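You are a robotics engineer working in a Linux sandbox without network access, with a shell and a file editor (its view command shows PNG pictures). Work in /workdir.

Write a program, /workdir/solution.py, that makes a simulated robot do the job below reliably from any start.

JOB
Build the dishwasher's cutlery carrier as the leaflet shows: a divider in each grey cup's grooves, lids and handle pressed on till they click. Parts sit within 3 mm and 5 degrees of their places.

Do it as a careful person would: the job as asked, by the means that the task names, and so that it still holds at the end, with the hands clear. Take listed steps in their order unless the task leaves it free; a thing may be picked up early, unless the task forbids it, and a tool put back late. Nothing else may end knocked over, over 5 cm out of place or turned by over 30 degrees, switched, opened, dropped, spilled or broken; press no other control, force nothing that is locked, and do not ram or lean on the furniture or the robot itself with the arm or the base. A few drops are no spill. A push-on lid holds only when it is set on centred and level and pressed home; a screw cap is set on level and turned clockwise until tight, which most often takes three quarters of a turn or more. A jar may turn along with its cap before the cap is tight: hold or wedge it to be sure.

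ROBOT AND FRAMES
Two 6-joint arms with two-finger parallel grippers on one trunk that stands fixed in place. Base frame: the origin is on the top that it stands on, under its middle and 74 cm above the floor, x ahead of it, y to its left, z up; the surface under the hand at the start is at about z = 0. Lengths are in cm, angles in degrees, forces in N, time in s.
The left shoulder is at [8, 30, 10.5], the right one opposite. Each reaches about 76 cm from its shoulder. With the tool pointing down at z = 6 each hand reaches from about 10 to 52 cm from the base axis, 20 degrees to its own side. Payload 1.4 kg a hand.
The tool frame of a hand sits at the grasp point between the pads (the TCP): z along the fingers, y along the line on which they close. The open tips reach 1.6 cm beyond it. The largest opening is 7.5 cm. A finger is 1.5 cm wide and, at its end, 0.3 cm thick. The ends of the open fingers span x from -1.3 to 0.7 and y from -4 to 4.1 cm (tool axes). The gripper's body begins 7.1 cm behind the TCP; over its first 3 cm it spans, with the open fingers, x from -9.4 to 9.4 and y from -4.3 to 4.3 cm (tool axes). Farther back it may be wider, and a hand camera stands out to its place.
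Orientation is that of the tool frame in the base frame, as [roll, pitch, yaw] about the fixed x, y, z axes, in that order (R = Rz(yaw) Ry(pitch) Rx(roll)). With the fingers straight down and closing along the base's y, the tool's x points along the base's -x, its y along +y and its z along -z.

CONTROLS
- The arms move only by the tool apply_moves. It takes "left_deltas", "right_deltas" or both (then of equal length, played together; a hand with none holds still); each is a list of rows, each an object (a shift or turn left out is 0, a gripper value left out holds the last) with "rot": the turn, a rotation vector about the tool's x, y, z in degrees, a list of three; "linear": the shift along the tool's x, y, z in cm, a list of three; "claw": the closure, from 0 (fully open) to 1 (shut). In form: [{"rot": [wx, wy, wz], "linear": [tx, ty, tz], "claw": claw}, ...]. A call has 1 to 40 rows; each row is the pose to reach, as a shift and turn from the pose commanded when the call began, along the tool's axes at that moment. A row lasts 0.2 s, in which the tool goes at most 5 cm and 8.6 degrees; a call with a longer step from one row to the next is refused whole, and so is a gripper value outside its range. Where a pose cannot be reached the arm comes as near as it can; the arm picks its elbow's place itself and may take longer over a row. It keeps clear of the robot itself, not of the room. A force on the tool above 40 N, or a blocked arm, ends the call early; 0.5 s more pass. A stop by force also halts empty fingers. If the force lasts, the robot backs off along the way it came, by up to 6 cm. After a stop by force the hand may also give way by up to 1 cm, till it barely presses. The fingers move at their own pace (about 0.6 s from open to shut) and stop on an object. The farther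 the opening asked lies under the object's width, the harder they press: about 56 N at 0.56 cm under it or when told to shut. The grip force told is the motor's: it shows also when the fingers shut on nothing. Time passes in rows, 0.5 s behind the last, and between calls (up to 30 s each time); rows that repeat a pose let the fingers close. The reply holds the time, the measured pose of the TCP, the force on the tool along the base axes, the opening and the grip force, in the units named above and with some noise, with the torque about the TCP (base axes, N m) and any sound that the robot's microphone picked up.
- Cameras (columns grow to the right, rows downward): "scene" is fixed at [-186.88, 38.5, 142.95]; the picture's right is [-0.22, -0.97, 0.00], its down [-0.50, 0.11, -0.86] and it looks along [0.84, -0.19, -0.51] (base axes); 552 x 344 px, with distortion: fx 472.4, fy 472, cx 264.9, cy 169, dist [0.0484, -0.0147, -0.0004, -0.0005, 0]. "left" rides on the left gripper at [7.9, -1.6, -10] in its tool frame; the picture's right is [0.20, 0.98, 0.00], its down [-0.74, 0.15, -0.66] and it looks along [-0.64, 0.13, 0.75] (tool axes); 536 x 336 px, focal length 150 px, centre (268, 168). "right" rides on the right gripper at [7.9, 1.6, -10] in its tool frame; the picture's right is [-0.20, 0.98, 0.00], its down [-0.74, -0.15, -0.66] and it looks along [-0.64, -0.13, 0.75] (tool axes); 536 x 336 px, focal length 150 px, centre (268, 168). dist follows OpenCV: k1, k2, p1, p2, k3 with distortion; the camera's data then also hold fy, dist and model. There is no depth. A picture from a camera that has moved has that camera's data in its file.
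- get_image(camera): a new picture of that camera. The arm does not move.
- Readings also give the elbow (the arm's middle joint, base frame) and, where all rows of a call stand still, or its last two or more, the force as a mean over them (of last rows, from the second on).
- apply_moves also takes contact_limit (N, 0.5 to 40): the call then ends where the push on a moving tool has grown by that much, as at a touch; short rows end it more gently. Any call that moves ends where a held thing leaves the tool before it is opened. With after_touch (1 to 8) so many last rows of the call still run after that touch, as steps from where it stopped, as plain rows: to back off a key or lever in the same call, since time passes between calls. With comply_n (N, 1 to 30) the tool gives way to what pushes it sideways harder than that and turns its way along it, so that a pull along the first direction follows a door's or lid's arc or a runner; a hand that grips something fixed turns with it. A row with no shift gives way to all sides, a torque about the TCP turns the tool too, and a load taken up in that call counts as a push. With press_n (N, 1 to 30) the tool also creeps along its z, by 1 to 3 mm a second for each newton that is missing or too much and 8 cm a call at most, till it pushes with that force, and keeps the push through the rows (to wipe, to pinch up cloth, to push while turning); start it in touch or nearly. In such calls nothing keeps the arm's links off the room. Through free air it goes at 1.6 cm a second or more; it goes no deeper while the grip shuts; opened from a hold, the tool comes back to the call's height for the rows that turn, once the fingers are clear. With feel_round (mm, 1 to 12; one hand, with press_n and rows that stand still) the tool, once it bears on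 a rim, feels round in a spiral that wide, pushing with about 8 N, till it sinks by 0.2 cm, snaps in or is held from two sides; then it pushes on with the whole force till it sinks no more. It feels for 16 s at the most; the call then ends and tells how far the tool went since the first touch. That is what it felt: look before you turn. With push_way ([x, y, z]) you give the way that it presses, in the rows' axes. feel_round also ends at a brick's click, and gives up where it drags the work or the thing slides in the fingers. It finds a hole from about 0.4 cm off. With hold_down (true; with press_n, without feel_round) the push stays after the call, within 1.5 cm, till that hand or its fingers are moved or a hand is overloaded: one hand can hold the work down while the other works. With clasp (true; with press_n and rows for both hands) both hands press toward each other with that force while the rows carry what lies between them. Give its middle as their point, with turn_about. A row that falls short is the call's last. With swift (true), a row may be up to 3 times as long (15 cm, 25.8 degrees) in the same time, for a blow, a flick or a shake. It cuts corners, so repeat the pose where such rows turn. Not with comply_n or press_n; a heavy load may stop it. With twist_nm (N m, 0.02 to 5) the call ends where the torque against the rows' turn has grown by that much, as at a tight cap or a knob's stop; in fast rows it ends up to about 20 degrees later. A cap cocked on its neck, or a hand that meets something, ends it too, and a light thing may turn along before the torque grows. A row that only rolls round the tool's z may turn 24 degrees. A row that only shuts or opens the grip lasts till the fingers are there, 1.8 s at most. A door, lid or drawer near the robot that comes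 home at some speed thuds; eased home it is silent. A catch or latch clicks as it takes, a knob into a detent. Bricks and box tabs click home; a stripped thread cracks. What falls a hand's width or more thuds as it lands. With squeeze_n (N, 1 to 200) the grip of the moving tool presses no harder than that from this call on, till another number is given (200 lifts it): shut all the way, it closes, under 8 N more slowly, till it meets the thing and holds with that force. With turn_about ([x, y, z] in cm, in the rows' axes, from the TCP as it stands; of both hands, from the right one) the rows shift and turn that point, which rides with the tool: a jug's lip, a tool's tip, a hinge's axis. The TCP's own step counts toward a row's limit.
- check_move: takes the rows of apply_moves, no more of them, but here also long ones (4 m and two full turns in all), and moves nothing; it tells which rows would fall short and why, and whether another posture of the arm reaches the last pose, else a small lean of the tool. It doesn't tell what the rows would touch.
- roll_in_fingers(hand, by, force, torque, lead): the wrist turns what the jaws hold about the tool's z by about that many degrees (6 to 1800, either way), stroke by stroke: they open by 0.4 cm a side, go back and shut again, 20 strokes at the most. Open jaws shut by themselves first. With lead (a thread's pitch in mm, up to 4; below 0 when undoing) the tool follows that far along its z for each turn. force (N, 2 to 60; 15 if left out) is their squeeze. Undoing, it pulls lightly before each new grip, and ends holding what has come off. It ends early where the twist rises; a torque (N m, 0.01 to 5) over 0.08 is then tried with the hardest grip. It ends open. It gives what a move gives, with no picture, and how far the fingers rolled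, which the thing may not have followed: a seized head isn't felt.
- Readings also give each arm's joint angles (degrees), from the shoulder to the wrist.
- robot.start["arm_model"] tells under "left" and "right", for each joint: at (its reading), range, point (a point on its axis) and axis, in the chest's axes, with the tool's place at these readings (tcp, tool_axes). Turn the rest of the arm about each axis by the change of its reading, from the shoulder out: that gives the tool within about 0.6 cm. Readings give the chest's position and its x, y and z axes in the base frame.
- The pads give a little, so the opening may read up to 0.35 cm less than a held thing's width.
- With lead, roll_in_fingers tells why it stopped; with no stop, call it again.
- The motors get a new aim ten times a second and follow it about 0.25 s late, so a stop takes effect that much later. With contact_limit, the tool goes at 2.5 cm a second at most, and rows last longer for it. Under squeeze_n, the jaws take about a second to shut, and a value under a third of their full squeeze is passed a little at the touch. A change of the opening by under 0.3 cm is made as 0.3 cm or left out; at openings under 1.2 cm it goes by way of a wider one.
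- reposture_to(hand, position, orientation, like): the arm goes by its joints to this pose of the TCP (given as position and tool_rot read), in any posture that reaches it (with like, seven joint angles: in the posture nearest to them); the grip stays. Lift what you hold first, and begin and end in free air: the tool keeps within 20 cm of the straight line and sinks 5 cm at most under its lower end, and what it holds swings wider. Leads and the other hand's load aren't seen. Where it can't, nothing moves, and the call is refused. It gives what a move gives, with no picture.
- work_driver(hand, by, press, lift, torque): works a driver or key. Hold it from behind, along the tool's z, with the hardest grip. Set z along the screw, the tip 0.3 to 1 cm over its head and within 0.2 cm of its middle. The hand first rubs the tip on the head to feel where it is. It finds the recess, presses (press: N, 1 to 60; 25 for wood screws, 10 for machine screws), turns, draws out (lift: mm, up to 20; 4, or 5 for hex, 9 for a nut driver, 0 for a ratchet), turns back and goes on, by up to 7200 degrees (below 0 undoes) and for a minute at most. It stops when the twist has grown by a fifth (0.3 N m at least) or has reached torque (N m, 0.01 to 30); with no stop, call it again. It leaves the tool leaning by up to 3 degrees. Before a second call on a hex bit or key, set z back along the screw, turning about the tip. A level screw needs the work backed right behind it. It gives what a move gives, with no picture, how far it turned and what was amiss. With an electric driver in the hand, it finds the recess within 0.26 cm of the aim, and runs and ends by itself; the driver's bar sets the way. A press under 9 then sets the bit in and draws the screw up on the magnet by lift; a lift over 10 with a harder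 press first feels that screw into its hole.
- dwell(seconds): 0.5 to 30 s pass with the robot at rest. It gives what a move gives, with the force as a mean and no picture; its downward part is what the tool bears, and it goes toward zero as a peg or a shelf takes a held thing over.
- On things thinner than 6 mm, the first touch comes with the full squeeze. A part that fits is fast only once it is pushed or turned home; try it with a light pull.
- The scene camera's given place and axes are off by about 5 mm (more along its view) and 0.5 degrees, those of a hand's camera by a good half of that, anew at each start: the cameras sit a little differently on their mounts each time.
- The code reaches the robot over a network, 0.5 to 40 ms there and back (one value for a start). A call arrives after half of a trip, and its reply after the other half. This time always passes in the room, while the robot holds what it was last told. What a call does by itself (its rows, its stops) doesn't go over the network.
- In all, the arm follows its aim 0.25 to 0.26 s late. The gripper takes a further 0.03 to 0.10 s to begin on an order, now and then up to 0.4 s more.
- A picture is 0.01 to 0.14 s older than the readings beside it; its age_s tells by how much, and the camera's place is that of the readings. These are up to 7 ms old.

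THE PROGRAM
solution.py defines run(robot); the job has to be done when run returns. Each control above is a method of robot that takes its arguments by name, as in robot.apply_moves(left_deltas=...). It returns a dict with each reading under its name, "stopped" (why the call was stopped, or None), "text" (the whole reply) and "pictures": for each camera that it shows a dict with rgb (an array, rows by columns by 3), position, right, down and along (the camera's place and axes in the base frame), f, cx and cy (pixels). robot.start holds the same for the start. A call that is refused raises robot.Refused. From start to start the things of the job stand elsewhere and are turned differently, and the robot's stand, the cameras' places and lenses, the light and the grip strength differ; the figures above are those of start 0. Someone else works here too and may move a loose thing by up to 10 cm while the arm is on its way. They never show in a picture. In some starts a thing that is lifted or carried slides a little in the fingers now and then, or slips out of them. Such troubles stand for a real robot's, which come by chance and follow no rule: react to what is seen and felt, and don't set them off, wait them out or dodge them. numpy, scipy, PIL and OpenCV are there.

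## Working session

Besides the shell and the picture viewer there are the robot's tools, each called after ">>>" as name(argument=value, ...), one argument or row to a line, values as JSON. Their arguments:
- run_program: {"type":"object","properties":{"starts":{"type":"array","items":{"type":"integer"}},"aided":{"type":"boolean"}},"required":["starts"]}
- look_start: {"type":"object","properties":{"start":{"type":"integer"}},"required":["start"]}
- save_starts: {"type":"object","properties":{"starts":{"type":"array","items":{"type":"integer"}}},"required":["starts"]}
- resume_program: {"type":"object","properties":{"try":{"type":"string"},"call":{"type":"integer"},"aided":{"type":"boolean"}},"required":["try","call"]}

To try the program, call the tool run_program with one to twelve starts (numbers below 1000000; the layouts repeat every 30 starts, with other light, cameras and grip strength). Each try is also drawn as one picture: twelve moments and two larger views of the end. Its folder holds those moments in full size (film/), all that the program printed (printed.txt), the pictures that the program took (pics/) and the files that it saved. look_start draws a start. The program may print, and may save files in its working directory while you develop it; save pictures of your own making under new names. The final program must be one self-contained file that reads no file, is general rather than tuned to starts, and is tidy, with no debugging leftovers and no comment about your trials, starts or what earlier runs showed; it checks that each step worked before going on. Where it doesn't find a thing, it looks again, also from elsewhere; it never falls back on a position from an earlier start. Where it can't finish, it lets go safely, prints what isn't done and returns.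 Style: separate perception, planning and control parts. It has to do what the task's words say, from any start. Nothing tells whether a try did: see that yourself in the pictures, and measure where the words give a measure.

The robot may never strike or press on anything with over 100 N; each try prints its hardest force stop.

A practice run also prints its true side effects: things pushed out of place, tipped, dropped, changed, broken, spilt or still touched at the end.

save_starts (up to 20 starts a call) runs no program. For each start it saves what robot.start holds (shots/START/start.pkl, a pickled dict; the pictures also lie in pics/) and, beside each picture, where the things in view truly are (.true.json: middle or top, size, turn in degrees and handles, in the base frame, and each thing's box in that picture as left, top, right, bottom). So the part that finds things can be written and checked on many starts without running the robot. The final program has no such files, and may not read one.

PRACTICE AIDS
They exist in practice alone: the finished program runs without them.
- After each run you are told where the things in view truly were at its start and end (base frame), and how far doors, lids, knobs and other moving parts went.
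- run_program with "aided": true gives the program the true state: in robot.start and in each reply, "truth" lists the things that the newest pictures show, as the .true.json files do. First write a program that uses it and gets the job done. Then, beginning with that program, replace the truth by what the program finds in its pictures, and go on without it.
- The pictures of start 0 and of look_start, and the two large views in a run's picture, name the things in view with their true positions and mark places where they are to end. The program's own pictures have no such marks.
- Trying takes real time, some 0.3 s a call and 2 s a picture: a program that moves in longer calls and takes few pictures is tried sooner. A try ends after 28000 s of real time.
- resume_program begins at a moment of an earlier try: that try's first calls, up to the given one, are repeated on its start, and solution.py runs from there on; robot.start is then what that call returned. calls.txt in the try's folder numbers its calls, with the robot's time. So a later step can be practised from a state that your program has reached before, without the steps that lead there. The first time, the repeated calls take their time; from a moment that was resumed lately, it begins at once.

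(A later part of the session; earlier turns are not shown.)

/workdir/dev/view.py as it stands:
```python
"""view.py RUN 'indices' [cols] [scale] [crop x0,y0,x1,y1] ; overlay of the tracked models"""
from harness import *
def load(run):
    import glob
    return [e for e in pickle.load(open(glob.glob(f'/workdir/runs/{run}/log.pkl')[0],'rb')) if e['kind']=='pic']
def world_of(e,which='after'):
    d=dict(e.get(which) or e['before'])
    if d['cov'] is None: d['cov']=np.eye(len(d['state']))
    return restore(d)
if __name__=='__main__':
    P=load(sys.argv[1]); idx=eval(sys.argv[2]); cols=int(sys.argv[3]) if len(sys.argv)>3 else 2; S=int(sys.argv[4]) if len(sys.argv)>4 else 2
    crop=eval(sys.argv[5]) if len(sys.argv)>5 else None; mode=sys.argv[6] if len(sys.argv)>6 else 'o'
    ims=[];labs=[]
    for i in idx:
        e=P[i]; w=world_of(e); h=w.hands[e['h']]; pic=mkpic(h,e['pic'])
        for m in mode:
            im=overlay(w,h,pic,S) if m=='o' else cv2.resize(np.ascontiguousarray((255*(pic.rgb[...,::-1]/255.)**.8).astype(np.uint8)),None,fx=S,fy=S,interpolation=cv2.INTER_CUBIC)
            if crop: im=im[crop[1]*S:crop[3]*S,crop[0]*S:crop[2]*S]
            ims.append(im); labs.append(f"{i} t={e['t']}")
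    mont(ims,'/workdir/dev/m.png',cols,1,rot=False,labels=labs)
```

```bash
cd /workdir/runs; sed -n '/CHECKPOINT/,$p' 012_start31/trace.txt | cut -c1-215 | sed 's/others.*//' | head -60; echo ...; tail -22 012_start31/trace.txt | cut -c1-200| sed 's/others.*//'
```

```text
CHECKPOINT 328 handle
   #329 t=526.5 l rows=22 {} [24.1  38.36 26.16] F [0.4 0.6 1.1] w 3.23 head pan, tilt: [-7.4, 56.6]
[526.5 #329] handle right cost 2.45 [-1  1]
   #330 t=528.5 r rows=7 {} [ 25.64 -37.09  22.26] F [-0.1 -1.2  0.7] w 5.03 head pan, tilt: [-7.4, 56.6]
  pic118 #331 t=528.5 r jump 0.17 0.57  handle0:0.78/192/0.68 e=[-0.99  0.04 -0.13] 0.6 tilt 0.2/0 
   #332 t=530.1 r rows=5 {} [ 26.41 -36.43  21.09] F [ 1.   0.5 -0.1] w 5.03 head pan, tilt: [-7.4, 56.6]
  pic119 #333 t=530.1 r jump 0.06 0.18  handle0:0.72/204/0.67 e=[-1.05  0.03 -0.13] -0.1 tilt 0.1/0 
   #334 t=531.9 r rows=5 {} [ 27.47 -36.25  18.52] F [ 0.1  0.  -0.1] w 5.03 head pan, tilt: [-7.4, 56.6]
   #335 t=533.4 r rows=1 {'squeeze_n': 40} [ 27.48 -36.27  18.42] F [0.5 0.6 0.7] w 2.30 head pan, tilt: [-7.4, 56.6]
[533.4 #335] width 2.30
   #336 t=535.1 r rows=6 {} [ 27.35 -36.28  21.24] F [-0.2  0.8 -1.4] w 2.30 head pan, tilt: [-7.4, 56.6]
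  pic120 #337 t=535.1 r jump 0.15 0.12  handle0:0.62/131/0.32 e=[-1.29  0.1   0.15] -0.4 tilt 1.8/1 
   #338 t=538.7 r rows=14 {} [25.12 -9.14 22.36] F [0.  0.  0.1] w 2.30 head pan, tilt: [-7.4, 56.6]
  pic121 #339 t=538.7 r jump 0.08 0.13  handle0:0.20/127/0.31 BAD e=[-1.27 -0.37  1.01] -0.7 tilt 15.0/15 frame0:0.00/0/0.00 BAD e=[-0.72  0.04 -0.02] 0.1 tilt 0.1/0 
   #340 t=541.2 r rows=9 {} [17.72 -5.56 21.77] F [ 0.3 -0.4 -1.9] w 2.30 head pan, tilt: [-7.4, 56.6]
   #342 t=545.2 l rows=15 {} [33.08  5.95 13.52] F [-0.1  0.2  0.4] w 3.23 head pan, tilt: [-7.4, 56.6]
  pic123 #343 t=545.2 r jump 0.03 0.43  handle0:0.25/105/0.25 BAD e=[-1.23 -0.23  1.02] -0.5 tilt 15.7/16 frame0:0.82/75/0.14 e=[-0.73  0.04 -0.02] 0.1 tilt 0.1/0 
  pic124 #344 t=545.2 l jump 0.61 1.17  handle0:0.72/155/0.23 e=[-1.18 -0.12  1.01] -0.3 tilt 15.8/16 frame0:0.21/124/0.08 BAD e=[-0.73  0.07 -0.01] 0.1 tilt 0.1/0 
   #345 t=546.8 r rows=4 {} [18.16 -5.74 21.4 ] F [-0.9  1.5  6.4] w 2.30 head pan, tilt: [-7.4, 56.6]
   #346 t=547.7 r rows=2 {} [18.31 -5.73 21.33] F [-2.4 -2.6  2.8] w 2.30 head pan, tilt: [-7.4, 56.6]
  pic125 #347 t=547.7 r jump 0.05 0.13  handle0:0.25/106/0.25 BAD e=[-0.91  0.12  0.86] 0.3 tilt 15.8/16 frame0:0.41/69/0.14 BAD e=[-0.73  0.07 -0.01] 0.1 tilt 0.1/0 
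  pic126 #348 t=547.7 l jump 0.00 0.00  handle0:0.12/167/0.25 BAD e=[-1.11  0.12  0.86] 0.3 tilt 15.8/16 frame0:0.22/106/0.08 BAD e=[-0.73  0.07 -0.01] 0.1 tilt 0.1/0 
   #349 t=549.0 r rows=2 {} [18.45 -5.71 21.28] F [-2.8  0.7  7.7] w 2.30 head pan, tilt: [-7.4, 56.6]
   #350 t=549.9 r rows=2 {} [18.43 -5.72 21.27] F [-1.5  1.6  9.6] w 2.30 head pan, tilt: [-7.4, 56.6]
   #351 t=550.8 r rows=2 {} [18.46 -5.73 21.26] F [-1.3 -0.8  9.5] w 2.30 head pan, tilt: [-7.4, 56.6]
   #352 t=556.0 r rows=23 {} [22.78 -7.43 21.72] F [-1.6 -1.8 16.4] w 2.30 head pan, tilt: [-7.4, 56.6]
  pic127 #353 t=556.0 r jump 0.09 0.17  handle0:0.27/108/0.26 BAD e=[-0.74  0.17  0.86] 0.6 tilt 3.7/1 frame0:0.00/0/0.00 BAD e=[-0.86 -0.03 -0.01] 0.2 tilt 0.1/0 
  pic128 #354 t=556.0 l jump 0.00 0.00  handle0:0.15/343/0.51 BAD e=[-0.74  0.17  0.86] 0.6 tilt 3.7/1 frame0:0.20/126/0.10 BAD e=[-0.86 -0.03 -0.01] 0.2 tilt 0.1/0 
[556.0 #354] level 2.50 5.05 [ 1.53 -0.61  4.17 -1.06 -3.57 -0.69]
[556.0 #354] attempt failed
   #355 t=558.5 r rows=8 {} [18.3  -5.17 21.35] F [0.2 0.6 1. ] w 2.30 head pan, tilt: [-7.4, 56.6]
  pic129 #356 t=558.5 r jump 0.13 0.20  handle0:0.25/107/0.25 BAD e=[-0.95 -0.07  0.94] 0.5 tilt 16.6/16 frame0:0.82/74/0.14 e=[-0.61 -0.2  -0.02] -0.6 tilt 0.1/0 
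  pic130 #357 t=558.5 l jump 0.04 0.29  handle0:0.71/172/0.25 e=[-1.18 -0.27  1.01] 0.4 tilt 16.6/16 frame0:0.31/112/0.08 BAD e=[-0.69 -0.16 -0.02] -0.2 tilt 0.1/0 
   #358 t=560.3 r rows=5 {} [18.56 -5.42 21.24] F [-2.   0.6 10.3] w 2.30 head pan, tilt: [-7.4, 56.6]
   #359 t=561.3 r rows=2 {} [18.56 -5.43 21.21] F [-2.7 -0.6 10.9] w 2.30 head pan, tilt: [-7.4, 56.6]
  pic131 #360 t=561.3 r jump 0.08 0.21  handle0:0.33/113/0.26 BAD e=[-0.92  0.1   0.84] 1.0 tilt 15.9/16 frame0:0.75/67/0.13 e=[-0.7  -0.13 -0.03] -0.3 tilt 0.1/0 
  pic132 #361 t=561.3 l jump 0.02 0.13  handle0:0.67/186/0.26 e=[-1.21 -0.28  1.01] 0.5 tilt 15.6/16 frame0:0.21/113/0.08 BAD e=[-0.71 -0.11 -0.03] -0.2 tilt 0.1/0 
   #362 t=562.5 r rows=2 {} [18.51 -5.43 21.2 ] F [-2.6  0.2 11.1] w 2.30 head pan, tilt: [-7.4, 56.6]
   #363 t=563.5 r rows=2 {} [18.56 -5.45 21.2 ] F [-2.6  0.6 12.9] w 2.30 head pan, tilt: [-7.4, 56.6]
   #364 t=564.4 r rows=2 {} [18.56 -5.42 21.2 ] F [-2.  -0.6 10. ] w 2.30 head pan, tilt: [-7.4, 56.6]
   #365 t=569.5 r rows=23 {} [22.93 -7.15 19.83] F [0.5 1.8 6.8] w 2.30 head pan, tilt: [-7.4, 56.6]
  pic133 #366 t=569.5 r jump 0.25 0.58  handle0:0.33/114/0.26 BAD e=[-0.42  0.66  1.29] -0.1 tilt 1.7/4 frame0:0.00/0/0.00 BAD e=[-0.52  0.6  -0.01] -0.3 tilt 0.1/0 
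  pic134 #367 t=569.5 l jump 0.04 0.18  handle0:0.63/298/0.50 e=[-1.07 -0.6   0.51] -0.2 tilt 5.2/4 frame0:0.17/100/0.08 BAD e=[-0.46  0.64 -0.03] -0.7 tilt 0.2/0 
[569.5 #367] level 2.50 3.16 [-0.39  0.05  1.94  0.45  5.   -0.46]
[569.5 #367] attempt failed
   #368 t=571.9 r rows=8 {} [17.8  -6.16 20.67] F [ 0.8 -0.7 -1.1] w 2.30 head pan, tilt: [-7.4, 56.6]
  pic135 #369 t=571.9 r jump 0.19 0.40  handle0:0.48/124/0.27 e=[-1.29 -0.49  0.13] 0.1 tilt 16.4/17 frame0:0.62/62/0.13 e=[ 0.18  1.87 -0.01] -1.6 tilt 0.2/0 
  pic136 #370 t=571.9 l jump 0.00 0.00  handle0:0.57/176/0.25 BAD e=[-1.29 -0.49  0.13] 0.1 tilt 16.4/17 frame0:0.11/126/0.11 BAD e=[ 0.18  1.87 -0.01] -1.6 tilt 0.2/0 
   #371 t=573.8 r rows=5 {} [18.18 -6.21 19.78] F [-1.1  2.5  0.7] w 2.30 head pan, tilt: [-7.4, 56.6]
   #372 t=575.1 r rows=4 {} [18.18 -6.21 20.29] F [0.4 1.  0.2] w 2.30 head pan, tilt: [-7.4, 56.6]
  pic137 #373 t=575.1 r jump 0.02 0.03  handle0:0.52/121/0.27 e=[-1.2  -0.51  0.15] 0.1 tilt 16.8/17 frame0:0.65/62/0.12 e=[ 0.08  1.73 -0.02] -1.6 tilt 0.2/0 
  pic138 #374 t=575.1 l jump 0.01 0.03  handle0:0.69/198/0.30 e=[-1.26 -0.3   0.37] 0.2 tilt 17.1/17 frame0:0.14/130/0.10 BAD e=[ 0.02  1.81 -0.02] -1.2 tilt 0.2/0 
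   #375 t=576.3 r rows=2 {} [18.13 -6.56 20.47] F [-0.6 -0.1  0.3] w 2.30 head pan, tilt: [-7.4, 56.6]
   #376 t=577.2 r rows=2 {} [18.11 -6.54 20.73] F [-1.6  0.  -1.3] w 2.30 head pan, tilt: [-7.4, 56.6]
   #377 t=578.2 r rows=2 {} [18.13 -6.48 20.76] F [-0.4 -1.4 -1.3] w 2.30 head pan, tilt: [-7.4, 56.6]
   #378 t=583.5 r rows=24 {} [22.32 -8.19 20.53] F [0.1 0.  1.9] w 2.30 head pan, tilt: [-7.4, 56.6]
  pic139 #379 t=583.5 r jump 0.09 0.21  handle0:0.62/126/0.27 e=[-0.83 -0.02 -0.04] 0.1 tilt 2.4/2 frame0:0.00/0/0.00 BAD e=[-0.68  0.2  -0.01] -1.4 tilt 0.2/0 
  pic140 #380 t=583.5 l jump 0.01 0.06  handle0:0.62/298/0.48 e=[-1.19 -0.61  0.49] 0.2 tilt 2.9/2 frame0:0.32/81/0.06 BAD e=[-0.72  0.19 -0.01] -1.2 tilt 0.2/0 
[583.5 #380] level 2.50 3.14 [ 0.15 -0.1   2.49 -0.17  2.68 -0.57]
[583.5 #380] attempt failed
...
   #443 t=654.4 r rows=2 {} [17.72 -8.17 21.87] F [ 0.1  0.1 -0.9] w 2.30 head pan, tilt: [-7.4, 56.6]
   #444 t=659.7 r rows=24 {} [ 22.04 -10.28  21.51] F [0.6 1.3 0.1] w 2.30 head pan, tilt: [-7.4, 56.6]
  pic175 #445 t=659.7 r jump 0.04 0.27  handle0:0.55/133/0.29 e=[-0.79 -0.21 -0.07] -0.2 tilt 0.4/0 frame0:0.00/0/0.00 BAD e=[-0.72 -0.12  0.06] -0.7 tilt 0.3/0 
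  pic176 #446 t=659.7 l jump 0.02 0.06  handle0:0.75/179/0.26 e=[-0.74 -0.08 -0.28] 0.2 tilt 0.6/0 frame0:0.66/189/0.16 e=[-0.72 -0.12  0.07] -0.7 tilt 0.3/0 
[659.7 #446] level 2.50 2.57 [-0.05 -0.02  2.53 -0.2   0.17  0.87]
   #447 t=661.8 r rows=6 {'contact_limit': 12} [ 21.94 -10.28  20.5 ] F [ 0.8 -0.1  0.9] w 2.30 head pan, tilt: [-7.4, 56.6]
  pic177 #448 t=661.8 r jump 0.05 0.08  handle0:0.43/132/0.29 BAD e=[-0.79  0.01 -0.27] 0.7 tilt 0.4/0 frame0:0.00/0/0.00 BAD e=[-0.72 -0.11  0.06] -0.7 tilt 0.3/0 
  pic178 #449 t=661.8 l jump 0.01 0.01  handle0:0.74/179/0.29 e=[-0.82 -0.02 -0.23] 0.8 tilt 0.4/0 frame0:0.56/188/0.16 e=[-0.72 -0.11  0.07] 0.3 tilt 0.3/0 
[661.8 #449] level 1.35 1.64 [-0.07  0.02  1.58 -0.22 -0.2   0.51]
   #450 t=663.6 r rows=5 {'contact_limit': 12} [ 22.01 -10.25  18.83] F [-0.7 -0.5  0. ] w 2.30 head pan, tilt: [-7.4, 56.6]
  pic179 #451 t=663.6 r jump 0.05 0.05  handle0:0.64/116/0.27 e=[-0.68  0.15 -0.05] 0.5 tilt 0.3/0 frame0:0.00/0/0.00 BAD e=[-0.72 -0.1   0.06] 0.3 tilt 0.3/0 
  pic180 #452 t=663.6 l jump 0.01 0.03  handle0:0.68/170/0.26 e=[-0.88 -0.07 -0.01] 0.6 tilt 0.3/0 frame0:0.54/192/0.17 e=[-0.72 -0.1   0.06] 0.3 tilt 0.3/0 
[663.6 #452] level -0.20 0.12 [-0.05  0.04  0.11  0.07  0.05  0.3 ]
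   #453 t=666.8 r rows=12 {} [ 21.91 -10.35  18.53] F [0.1 0.1 7.8] w 2.30 head pan, tilt: [-7.4, 56.6]
   #454 t=669.4 r rows=10 {} [ 21.77 -10.51  18.16] F [-0.2  1.5 15.6] w 2.30 head pan, tilt: [-7.4, 56.6]
   #455 t=671.5 r rows=8 {} [ 21.63 -10.57  17.75] F [ 1.3  1.1 18.9] w 2.30 head pan, tilt: [-7.4, 56.6] | heard: snap
   #456 t=675.2 r rows=16 {} [ 21.99 -10.2   18.71] F [ 0.5 -0.4  1.3] w 2.30 head pan, tilt: [-7.4, 56.6]
   #457 t=676.3 r rows=2 {} [ 22.1  -10.14  18.8 ] F [-0.5 -0.4  0.4] w 5.00 head pan, tilt: [-7.4, 56.6]
   #458 t=678.1 r rows=6 {} [ 21.11 -12.66  21.87] F [ 0.1  0.9 -1.4] w 5.00 head pan, tilt: [-7.4, 56.6]
  pic181 #459 t=678.1 r jump 0.04 0.10  handle0:0.63/135/0.52 e=[-0.8   0.02 -0.01] 0.5 tilt 0.4/0 
   #460 t=681.3 l rows=13 {} [24.19 38.55 26.02] F [ 0.4 -0.4 -2.5] w 3.23 head pan, tilt: [-7.4, 56.6]
   #461 t=685.0 r rows=16 {} [ 24.16 -38.39  25.99] F [ 0.4  0.5 -0.8] w 5.00 head pan, tilt: [-7.4, 56.6]
```

```bash
cd /workdir/dev; python3 view.py 012_start31 "[120,121,123,124,175,176]" 2 2 "(60,0,476,300)"
```

```text
(no output)
```

View /workdir/dev/m.png

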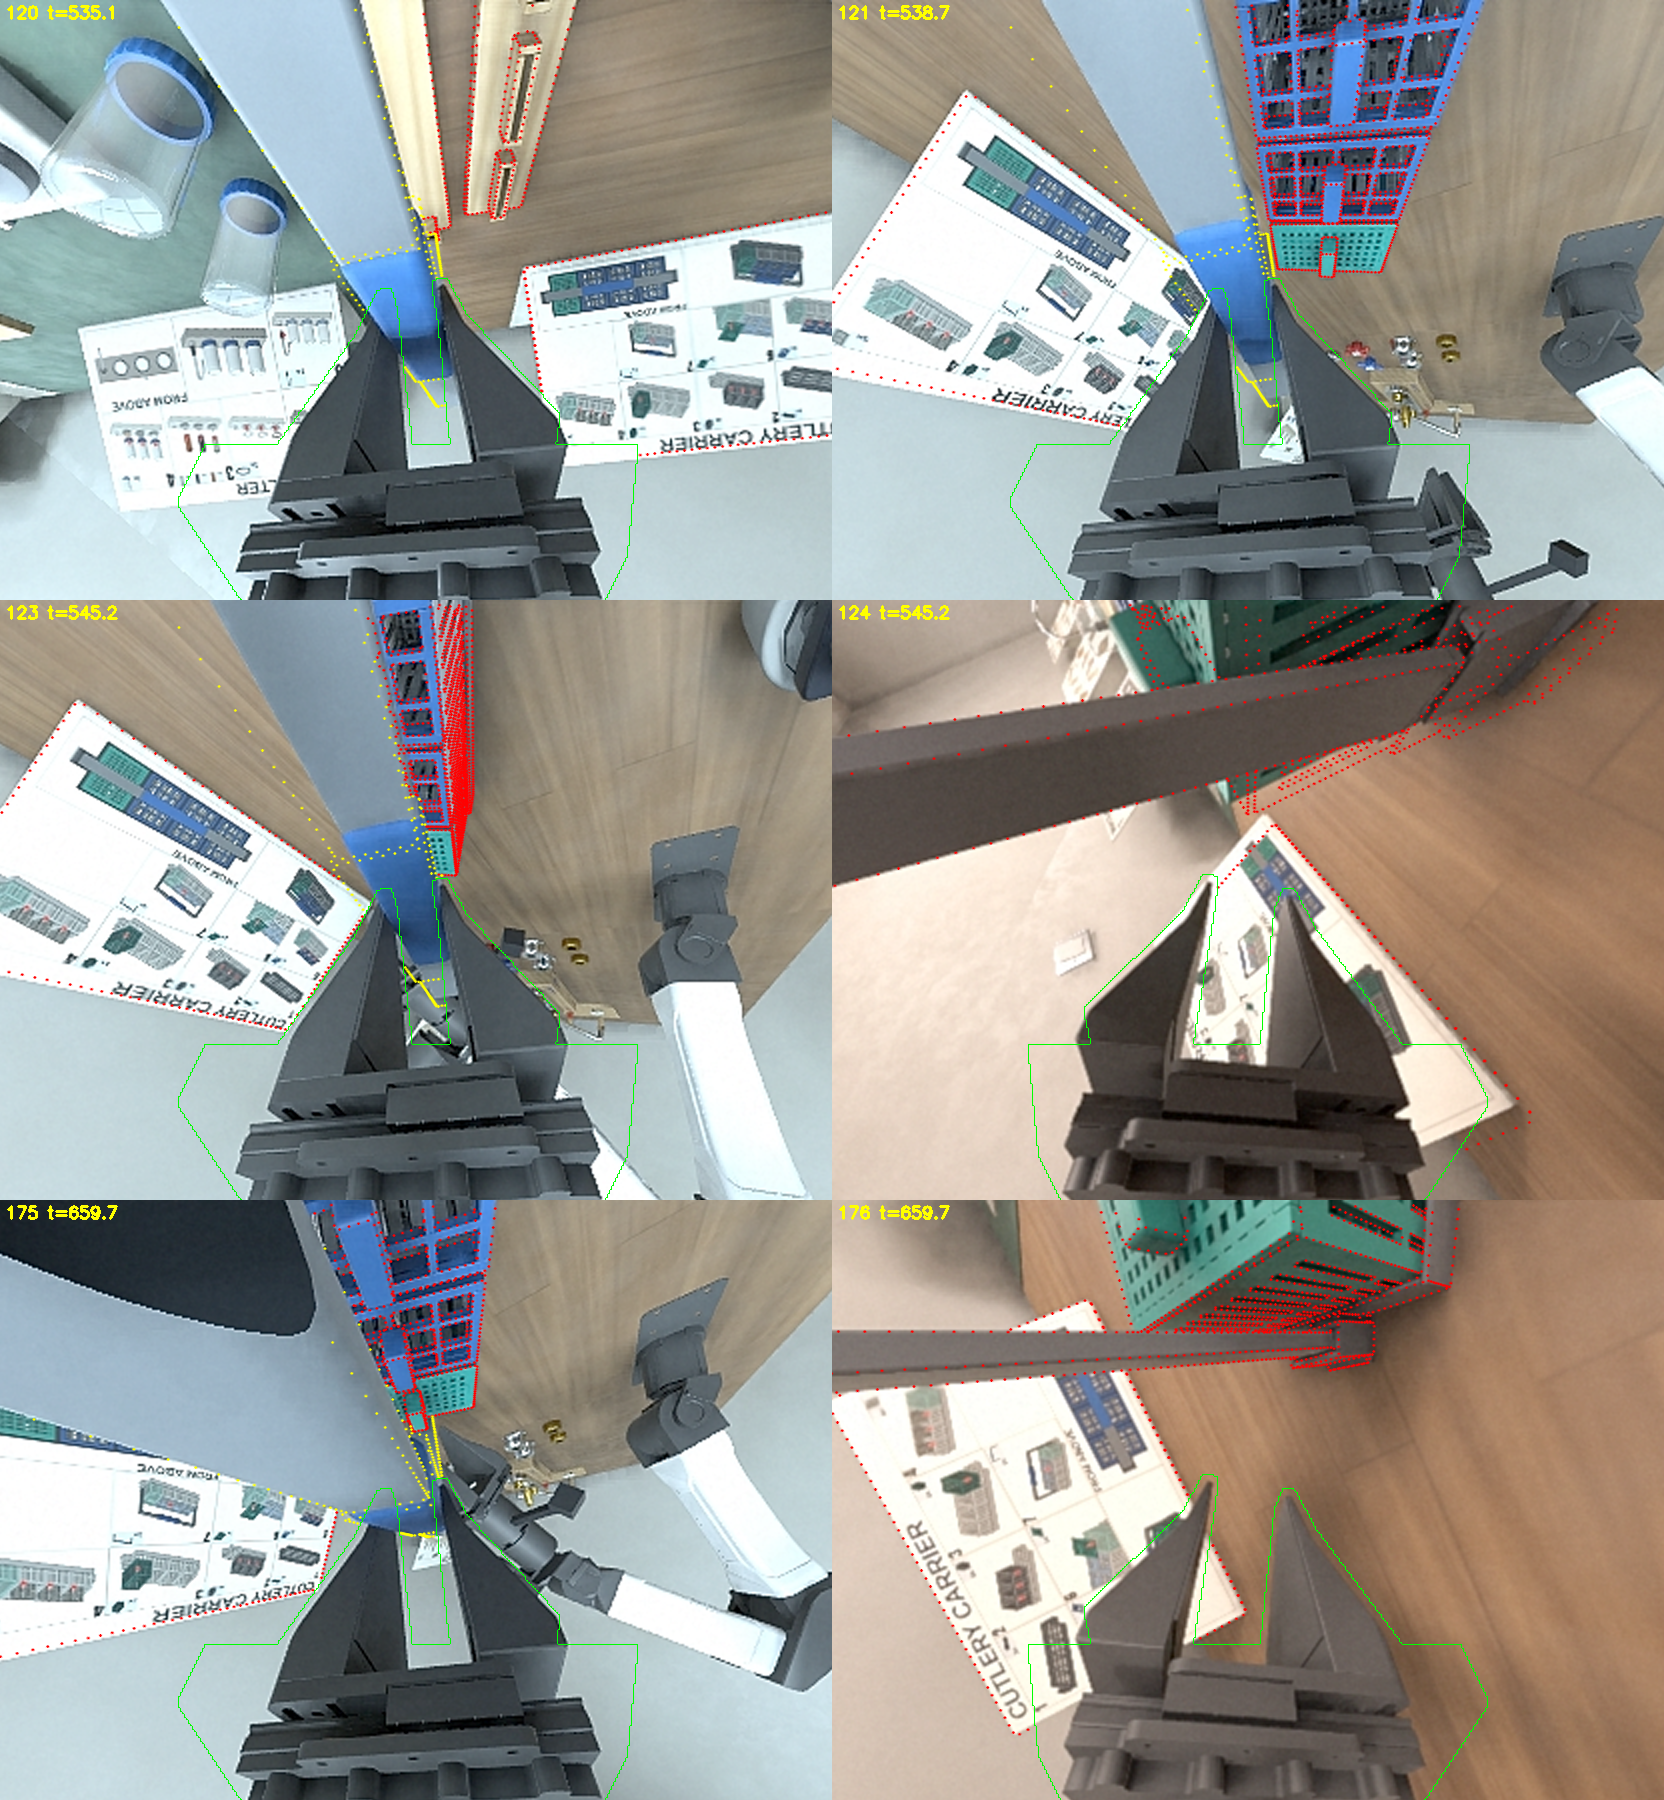

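```bash
cd /workdir/runs; grep -v "^   #\|^  pic" 012_start33/trace.txt | cut -c1-120 | grep -v "attempt failed" | sed -n '8,80p'; echo; grep -v "^   #\|^  pic" 012_start40/trace.txt | cut -c1-120 | grep -v "attempt failed"| sed -n '8,60p'; grep -v "^   #\|^  pic" 012_start32/trace.txt | cut -c1-120 | sed -n '8,22p'
```

```text
[64.6 #36] grey cup right cost 1.59 [-1 -1]
[104.2 #42] width 0.24
[117.5 #52] level 1.70 1.69 [ 0.01  0.06  1.68 -0.06  0.14 -0.16]
[119.5 #54] level -0.20 0.03 [ 0.02  0.01  0.02 -0.13 -0.03 -0.11]
[123.0 #57] grey cup right cost 2.60 [-1  1]
[132.5 #63] width 0.24
[149.4 #73] level 1.70 1.76 [ 0.06  0.05  1.75 -0.1  -0.04  0.01]
[151.3 #75] level -0.20 0.01 [ 0.05  0.04  0.   -0.05  0.08  0.03]
[158.5 #79] grey cup left cost 5.84 [30.  2.]
[169.3 #87] width 0.24
[185.8 #96] grey cup right cost 2.13 [-1  1]
[194.1 #102] width 0.24
[210.7 #112] level 1.70 1.69 [ 0.04  0.08  1.66  0.26 -0.07  0.1 ]
[212.6 #114] level -0.20 -0.01 [ 0.04  0.07 -0.04  0.22  0.08  0.05]
[221.3 #118] green cup left cost 5.88 [16. 10.]
[231.3 #126] width 0.24
[247.2 #135] green cup right cost 2.45 [-1  1]
[256.6 #141] width 0.24
[273.4 #150] level 1.70 1.72 [ 0.02  0.02  1.72  0.07 -0.01  0.23]
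[275.3 #152] level -0.20 0.69 [0.1  0.1  0.61 0.84 0.24 0.21]
[292.1 #164] level 1.70 1.62 [-0.03 -0.    1.6   0.11  0.31  0.18]
[294.3 #167] level -0.20 0.67 [0.09 0.1  0.61 0.64 0.21 0.21]
[305.1 #177] level 1.70 1.82 [-0.06  0.05  1.81 -0.1   0.15 -0.04]
[307.3 #180] level -0.20 0.74 [0.08 0.1  0.67 0.75 0.19 0.14]
[319.0 #191] level 1.70 1.61 [-0.04  0.01  1.6   0.06  0.12  0.37]
[321.2 #194] level -0.20 0.72 [0.09 0.1  0.65 0.77 0.16 0.12]
[332.2 #204] level 1.70 1.69 [-0.05  0.07  1.69  0.03  0.06  0.01]
[334.4 #207] level -0.20 0.70 [0.16 0.1  0.63 0.78 0.31 0.54]
[345.4 #217] level 1.70 1.73 [-0.06  0.03  1.7  -0.1   0.4   0.14]
[347.6 #220] level -0.20 0.61 [0.07 0.1  0.53 0.72 0.41 0.12]
[350.4 #221] SETBACK the green cup does not go in
[356.2 #222] green cup right cost 1.89 [-1  1]
[364.9 #229] level 1.70 1.73 [ 0.01  0.02  1.73 -0.    0.07 -0.2 ]
[366.9 #231] level -0.20 0.80 [ 0.09  0.09  0.74  0.73  0.17 -0.  ]
[384.0 #243] level 1.70 1.80 [-0.05  0.    1.78  0.23  0.05  0.11]
[386.2 #246] level -0.20 0.76 [0.11 0.12 0.69 0.8  0.14 0.07]
[396.9 #256] level 1.70 1.75 [-0.05  0.03  1.73  0.14  0.08  0.13]
[399.0 #259] level -0.20 0.99 [ 0.1   0.1   0.94  0.58 -0.14  0.12]
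[409.6 #269] level 1.70 1.77 [-0.01  0.08  1.75  0.01 -0.24 -0.06]
[411.7 #272] level -0.20 0.86 [ 0.08 -0.26  0.79 -0.89  0.14  0.08]
[422.4 #282] level 1.70 1.74 [-0.01  0.02  1.73 -0.13 -0.07  0.26]
[424.7 #285] level -0.20 0.98 [ 0.1   0.08  0.94  0.42 -0.14  0.12]
[436.1 #296] level 1.70 1.74 [-0.04 -0.    1.71 -0.33  0.04 -0.19]
[438.3 #299] level -0.20 0.71 [ 0.07 -0.19  0.65 -0.5   0.38 -0.06]
[441.0 #300] SETBACK the green cup does not go in
[447.1 #301] green cup right cost 1.85 [-1  1]
[455.7 #308] level 1.70 1.88 [-0.04  0.07  1.87  0.04 -0.14  0.23]
[457.6 #310] level -0.20 0.75 [0.08 0.08 0.71 0.41 0.16 0.01]
[475.9 #324] level 1.70 1.90 [-0.13  0.04  1.88  0.07  0.2  -0.54]
[477.6 #327] level -0.20 1.56 [-0.04  0.03  1.55 -0.06  0.04 -0.65]
[489.9 #338] level 1.70 1.81 [ 0.02  0.06  1.8   0.14 -0.09 -0.06]
[491.7 #341] level -0.20 1.60 [ 0.01  0.01  1.59  0.07 -0.12 -0.35]
[505.1 #353] level 1.70 1.80 [-0.06  0.06  1.79  0.08 -0.    0.2 ]
[506.9 #356] level -0.20 1.50 [ 0.03  0.02  1.49  0.02 -0.22  0.08]
[518.4 #366] level 1.70 1.62 [-0.06  0.03  1.6  -0.12  0.24  0.02]
[520.1 #369] level -0.20 1.40 [ 0.02  0.03  1.39 -0.11 -0.08  0.05]
[532.6 #380] level 1.70 1.84 [-0.04 -0.01  1.79 -0.45  0.25 -0.  ]
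[534.5 #383] level -0.20 1.20 [ 0.02  0.    1.17 -0.21  0.21 -0.25]
[537.2 #384] SETBACK the green cup does not go in
[542.1 #385] green cup right cost 1.92 [-1  1]
[551.7 #393] level 1.70 1.78 [-0.04  0.02  1.77 -0.06 -0.11 -0.  ]
[553.6 #395] level -0.20 0.72 [0.07 0.09 0.64 0.85 0.21 0.08]
[570.0 #407] level 1.70 1.71 [-0.05  0.08  1.71  0.02  0.02  0.07]
[572.4 #410] level -0.20 0.70 [ 0.15  0.1   0.66  0.52 -0.   -0.2 ]
[586.0 #422] level 1.70 1.71 [-0.02  0.08  1.69 -0.22 -0.07  0.03]
[588.3 #425] level -0.20 0.62 [ 0.14  0.1   0.57  0.41  0.33 -0.04]
[599.9 #435] level 1.70 1.77 [-0.06  0.05  1.74 -0.26  0.11 -0.33]
[602.2 #438] level -0.20 0.72 [ 0.08  0.09  0.68  0.47  0.2  -0.09]
[613.6 #448] level 1.70 1.80 [-0.02  0.03  1.77 -0.12 -0.22  0.14]
[615.9 #451] level -0.20 0.43 [ 0.15  0.14  0.37  0.38  0.48 -0.26]
[625.9 #455] divider right cost 2.06 [-1  1]
[633.2 #461] width 0.24
[648.0 #472] level 8.85 8.80 [-0.05  0.26  8.8   0.25 -0.08  0.27]

[64.5 #36] grey cup right cost 2.00 [-1  1]
[102.6 #42] width 0.21
[116.0 #51] level 1.70 1.75 [ 0.03 -0.03  1.75 -0.03 -0.    0.11]
[117.9 #53] level -0.20 -0.00 [ 0.04  0.01 -0.01  0.07 -0.02  0.1 ]
[121.3 #56] grey cup right cost 2.48 [-1  1]
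[127.9 #58] SETBACK the grey cup is not where it was
  find grey_cup2 True 4 pics ['0.64', '0.15', '0.10'] [ 13.67 -14.38] 83 err [-0.23  0.12] 2s
[144.7 #66] grey cup right cost 2.18 [-1  1]
[155.2 #72] width 0.21
[171.3 #82] level 1.70 1.69 [ 0.08  0.04  1.68  0.05 -0.06 -0.05]
[173.2 #84] level -0.20 0.03 [-0.05 -0.02  0.02 -0.12  0.01 -0.07]
[176.9 #87] grey cup right cost 4.98 [28.  4.]
[186.3 #93] width 0.21
[196.2 #101] grey cup right cost 1.29 [-1  1]
[203.1 #107] width 0.21
[218.8 #116] level 1.70 1.68 [ 0.04  0.01  1.66 -0.11 -0.18  0.25]
[220.8 #118] level -0.20 0.04 [ 0.02  0.03  0.04  0.01 -0.01 -0.24]
[224.5 #121] green cup right cost 1.71 [-1  1]
[232.5 #127] width 0.21
[247.3 #136] level 1.70 1.76 [ 0.03 -0.01  1.75  0.04 -0.14  0.07]
[249.2 #138] level -0.20 0.06 [ 0.01 -0.01  0.06 -0.07 -0.03  0.09]
[252.9 #141] haul green cup right 1.81 [ 21.36 -19.26]
[261.4 #147] width 0.23
[274.1 #151] divider right cost 2.17 [-1  1]
[282.4 #157] width 0.21
[296.6 #166] level 8.85 8.85 [-0.08  0.16  8.84  0.2   0.14  0.12]
[298.5 #168] level 7.80 7.78 [-0.06  0.07  7.77  0.38  0.25 -0.11]
[302.8 #170] level -0.20 -0.09 [-0.02  0.04 -0.09  0.11  0.02 -0.12]
[306.0 #173] divider right cost 2.25 [-1  1]
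[315.7 #179] width 0.21
[330.4 #189] level 8.85 8.95 [-0.1  -0.02  8.94 -0.07 -0.17 -0.08]
[332.4 #191] level 7.80 7.85 [-0.02  0.07  7.85  0.09 -0.04  0.03]
[336.6 #193] level -0.20 -0.10 [ 0.06  0.02 -0.11 -0.04 -0.24  0.15]
[339.8 #196] divider right cost 2.59 [-1  1]
[348.9 #202] width 0.21
[364.1 #213] level 8.85 8.95 [-0.03  0.17  8.94 -0.02  0.21 -0.15]
[366.0 #215] level 7.80 8.60 [-0.06  0.17  8.59 -0.38 -0.27 -0.11]
[382.6 #229] level 8.85 9.80 [ 1.3   0.11  9.66 -0.34 -3.27 -0.7 ]
[393.6 #240] level 8.85 10.35 [-0.15  0.35 10.24 -0.88 -2.54 -0.72]
[405.3 #252] level 8.85 11.24 [ 1.3  -0.43 11.03 -2.16 -4.62 -0.35]
[418.4 #265] level 8.85 11.26 [ 0.51 -0.   11.06 -2.64 -4.55  0.57]
[431.4 #278] level 8.85 10.72 [ 0.47  0.39 10.39 -0.64 -7.36  0.24]
[434.1 #279] SETBACK the divider does not go in
[438.5 #280] divider right cost 0.73 [-1  1]
Traceback (most recent call last):
  File "/workdir/dev/harness.py", line 98, in guarded
    try: f(tap)
         ~^^^^^
  File "/workdir/dev/prog.py", line 1828, in run
    builder.work()
    ~~~~~~~~~~~~^^
  File "/workdir/dev/prog.py", line 1799, in work
    if not self.advance():
[64.1 #36] grey cup left cost 1.62 [1 1]
[102.0 #42] width 0.23
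[114.7 #52] level 1.70 1.88 [-0.03  0.04  1.86  0.19  0.15  0.12]
[116.6 #54] level -0.20 0.02 [ 0.01 -0.03  0.01  0.03 -0.1   0.09]
[119.6 #57] grey cup left cost 2.22 [-1  1]
[130.0 #65] width 0.23
[146.4 #77] level 1.70 1.72 [ 0.05  0.06  1.71 -0.03 -0.07 -0.07]
[148.3 #79] level -0.20 0.05 [ 0.04  0.04  0.04  0.   -0.15  0.02]
[151.5 #82] grey cup left cost 3.99 [-1  1]
[151.5 #82] SETBACK no free way for the left arm
[151.5 #82] grey cup left cost 3.99 [-1  1]
[151.5 #82] SETBACK no free way for the left arm
[151.5 #82] grey cup left cost 3.99 [-1  1]
[151.5 #82] SETBACK no free way for the left arm
[151.5 #82] grey cup left cost 3.99 [-1  1]
```

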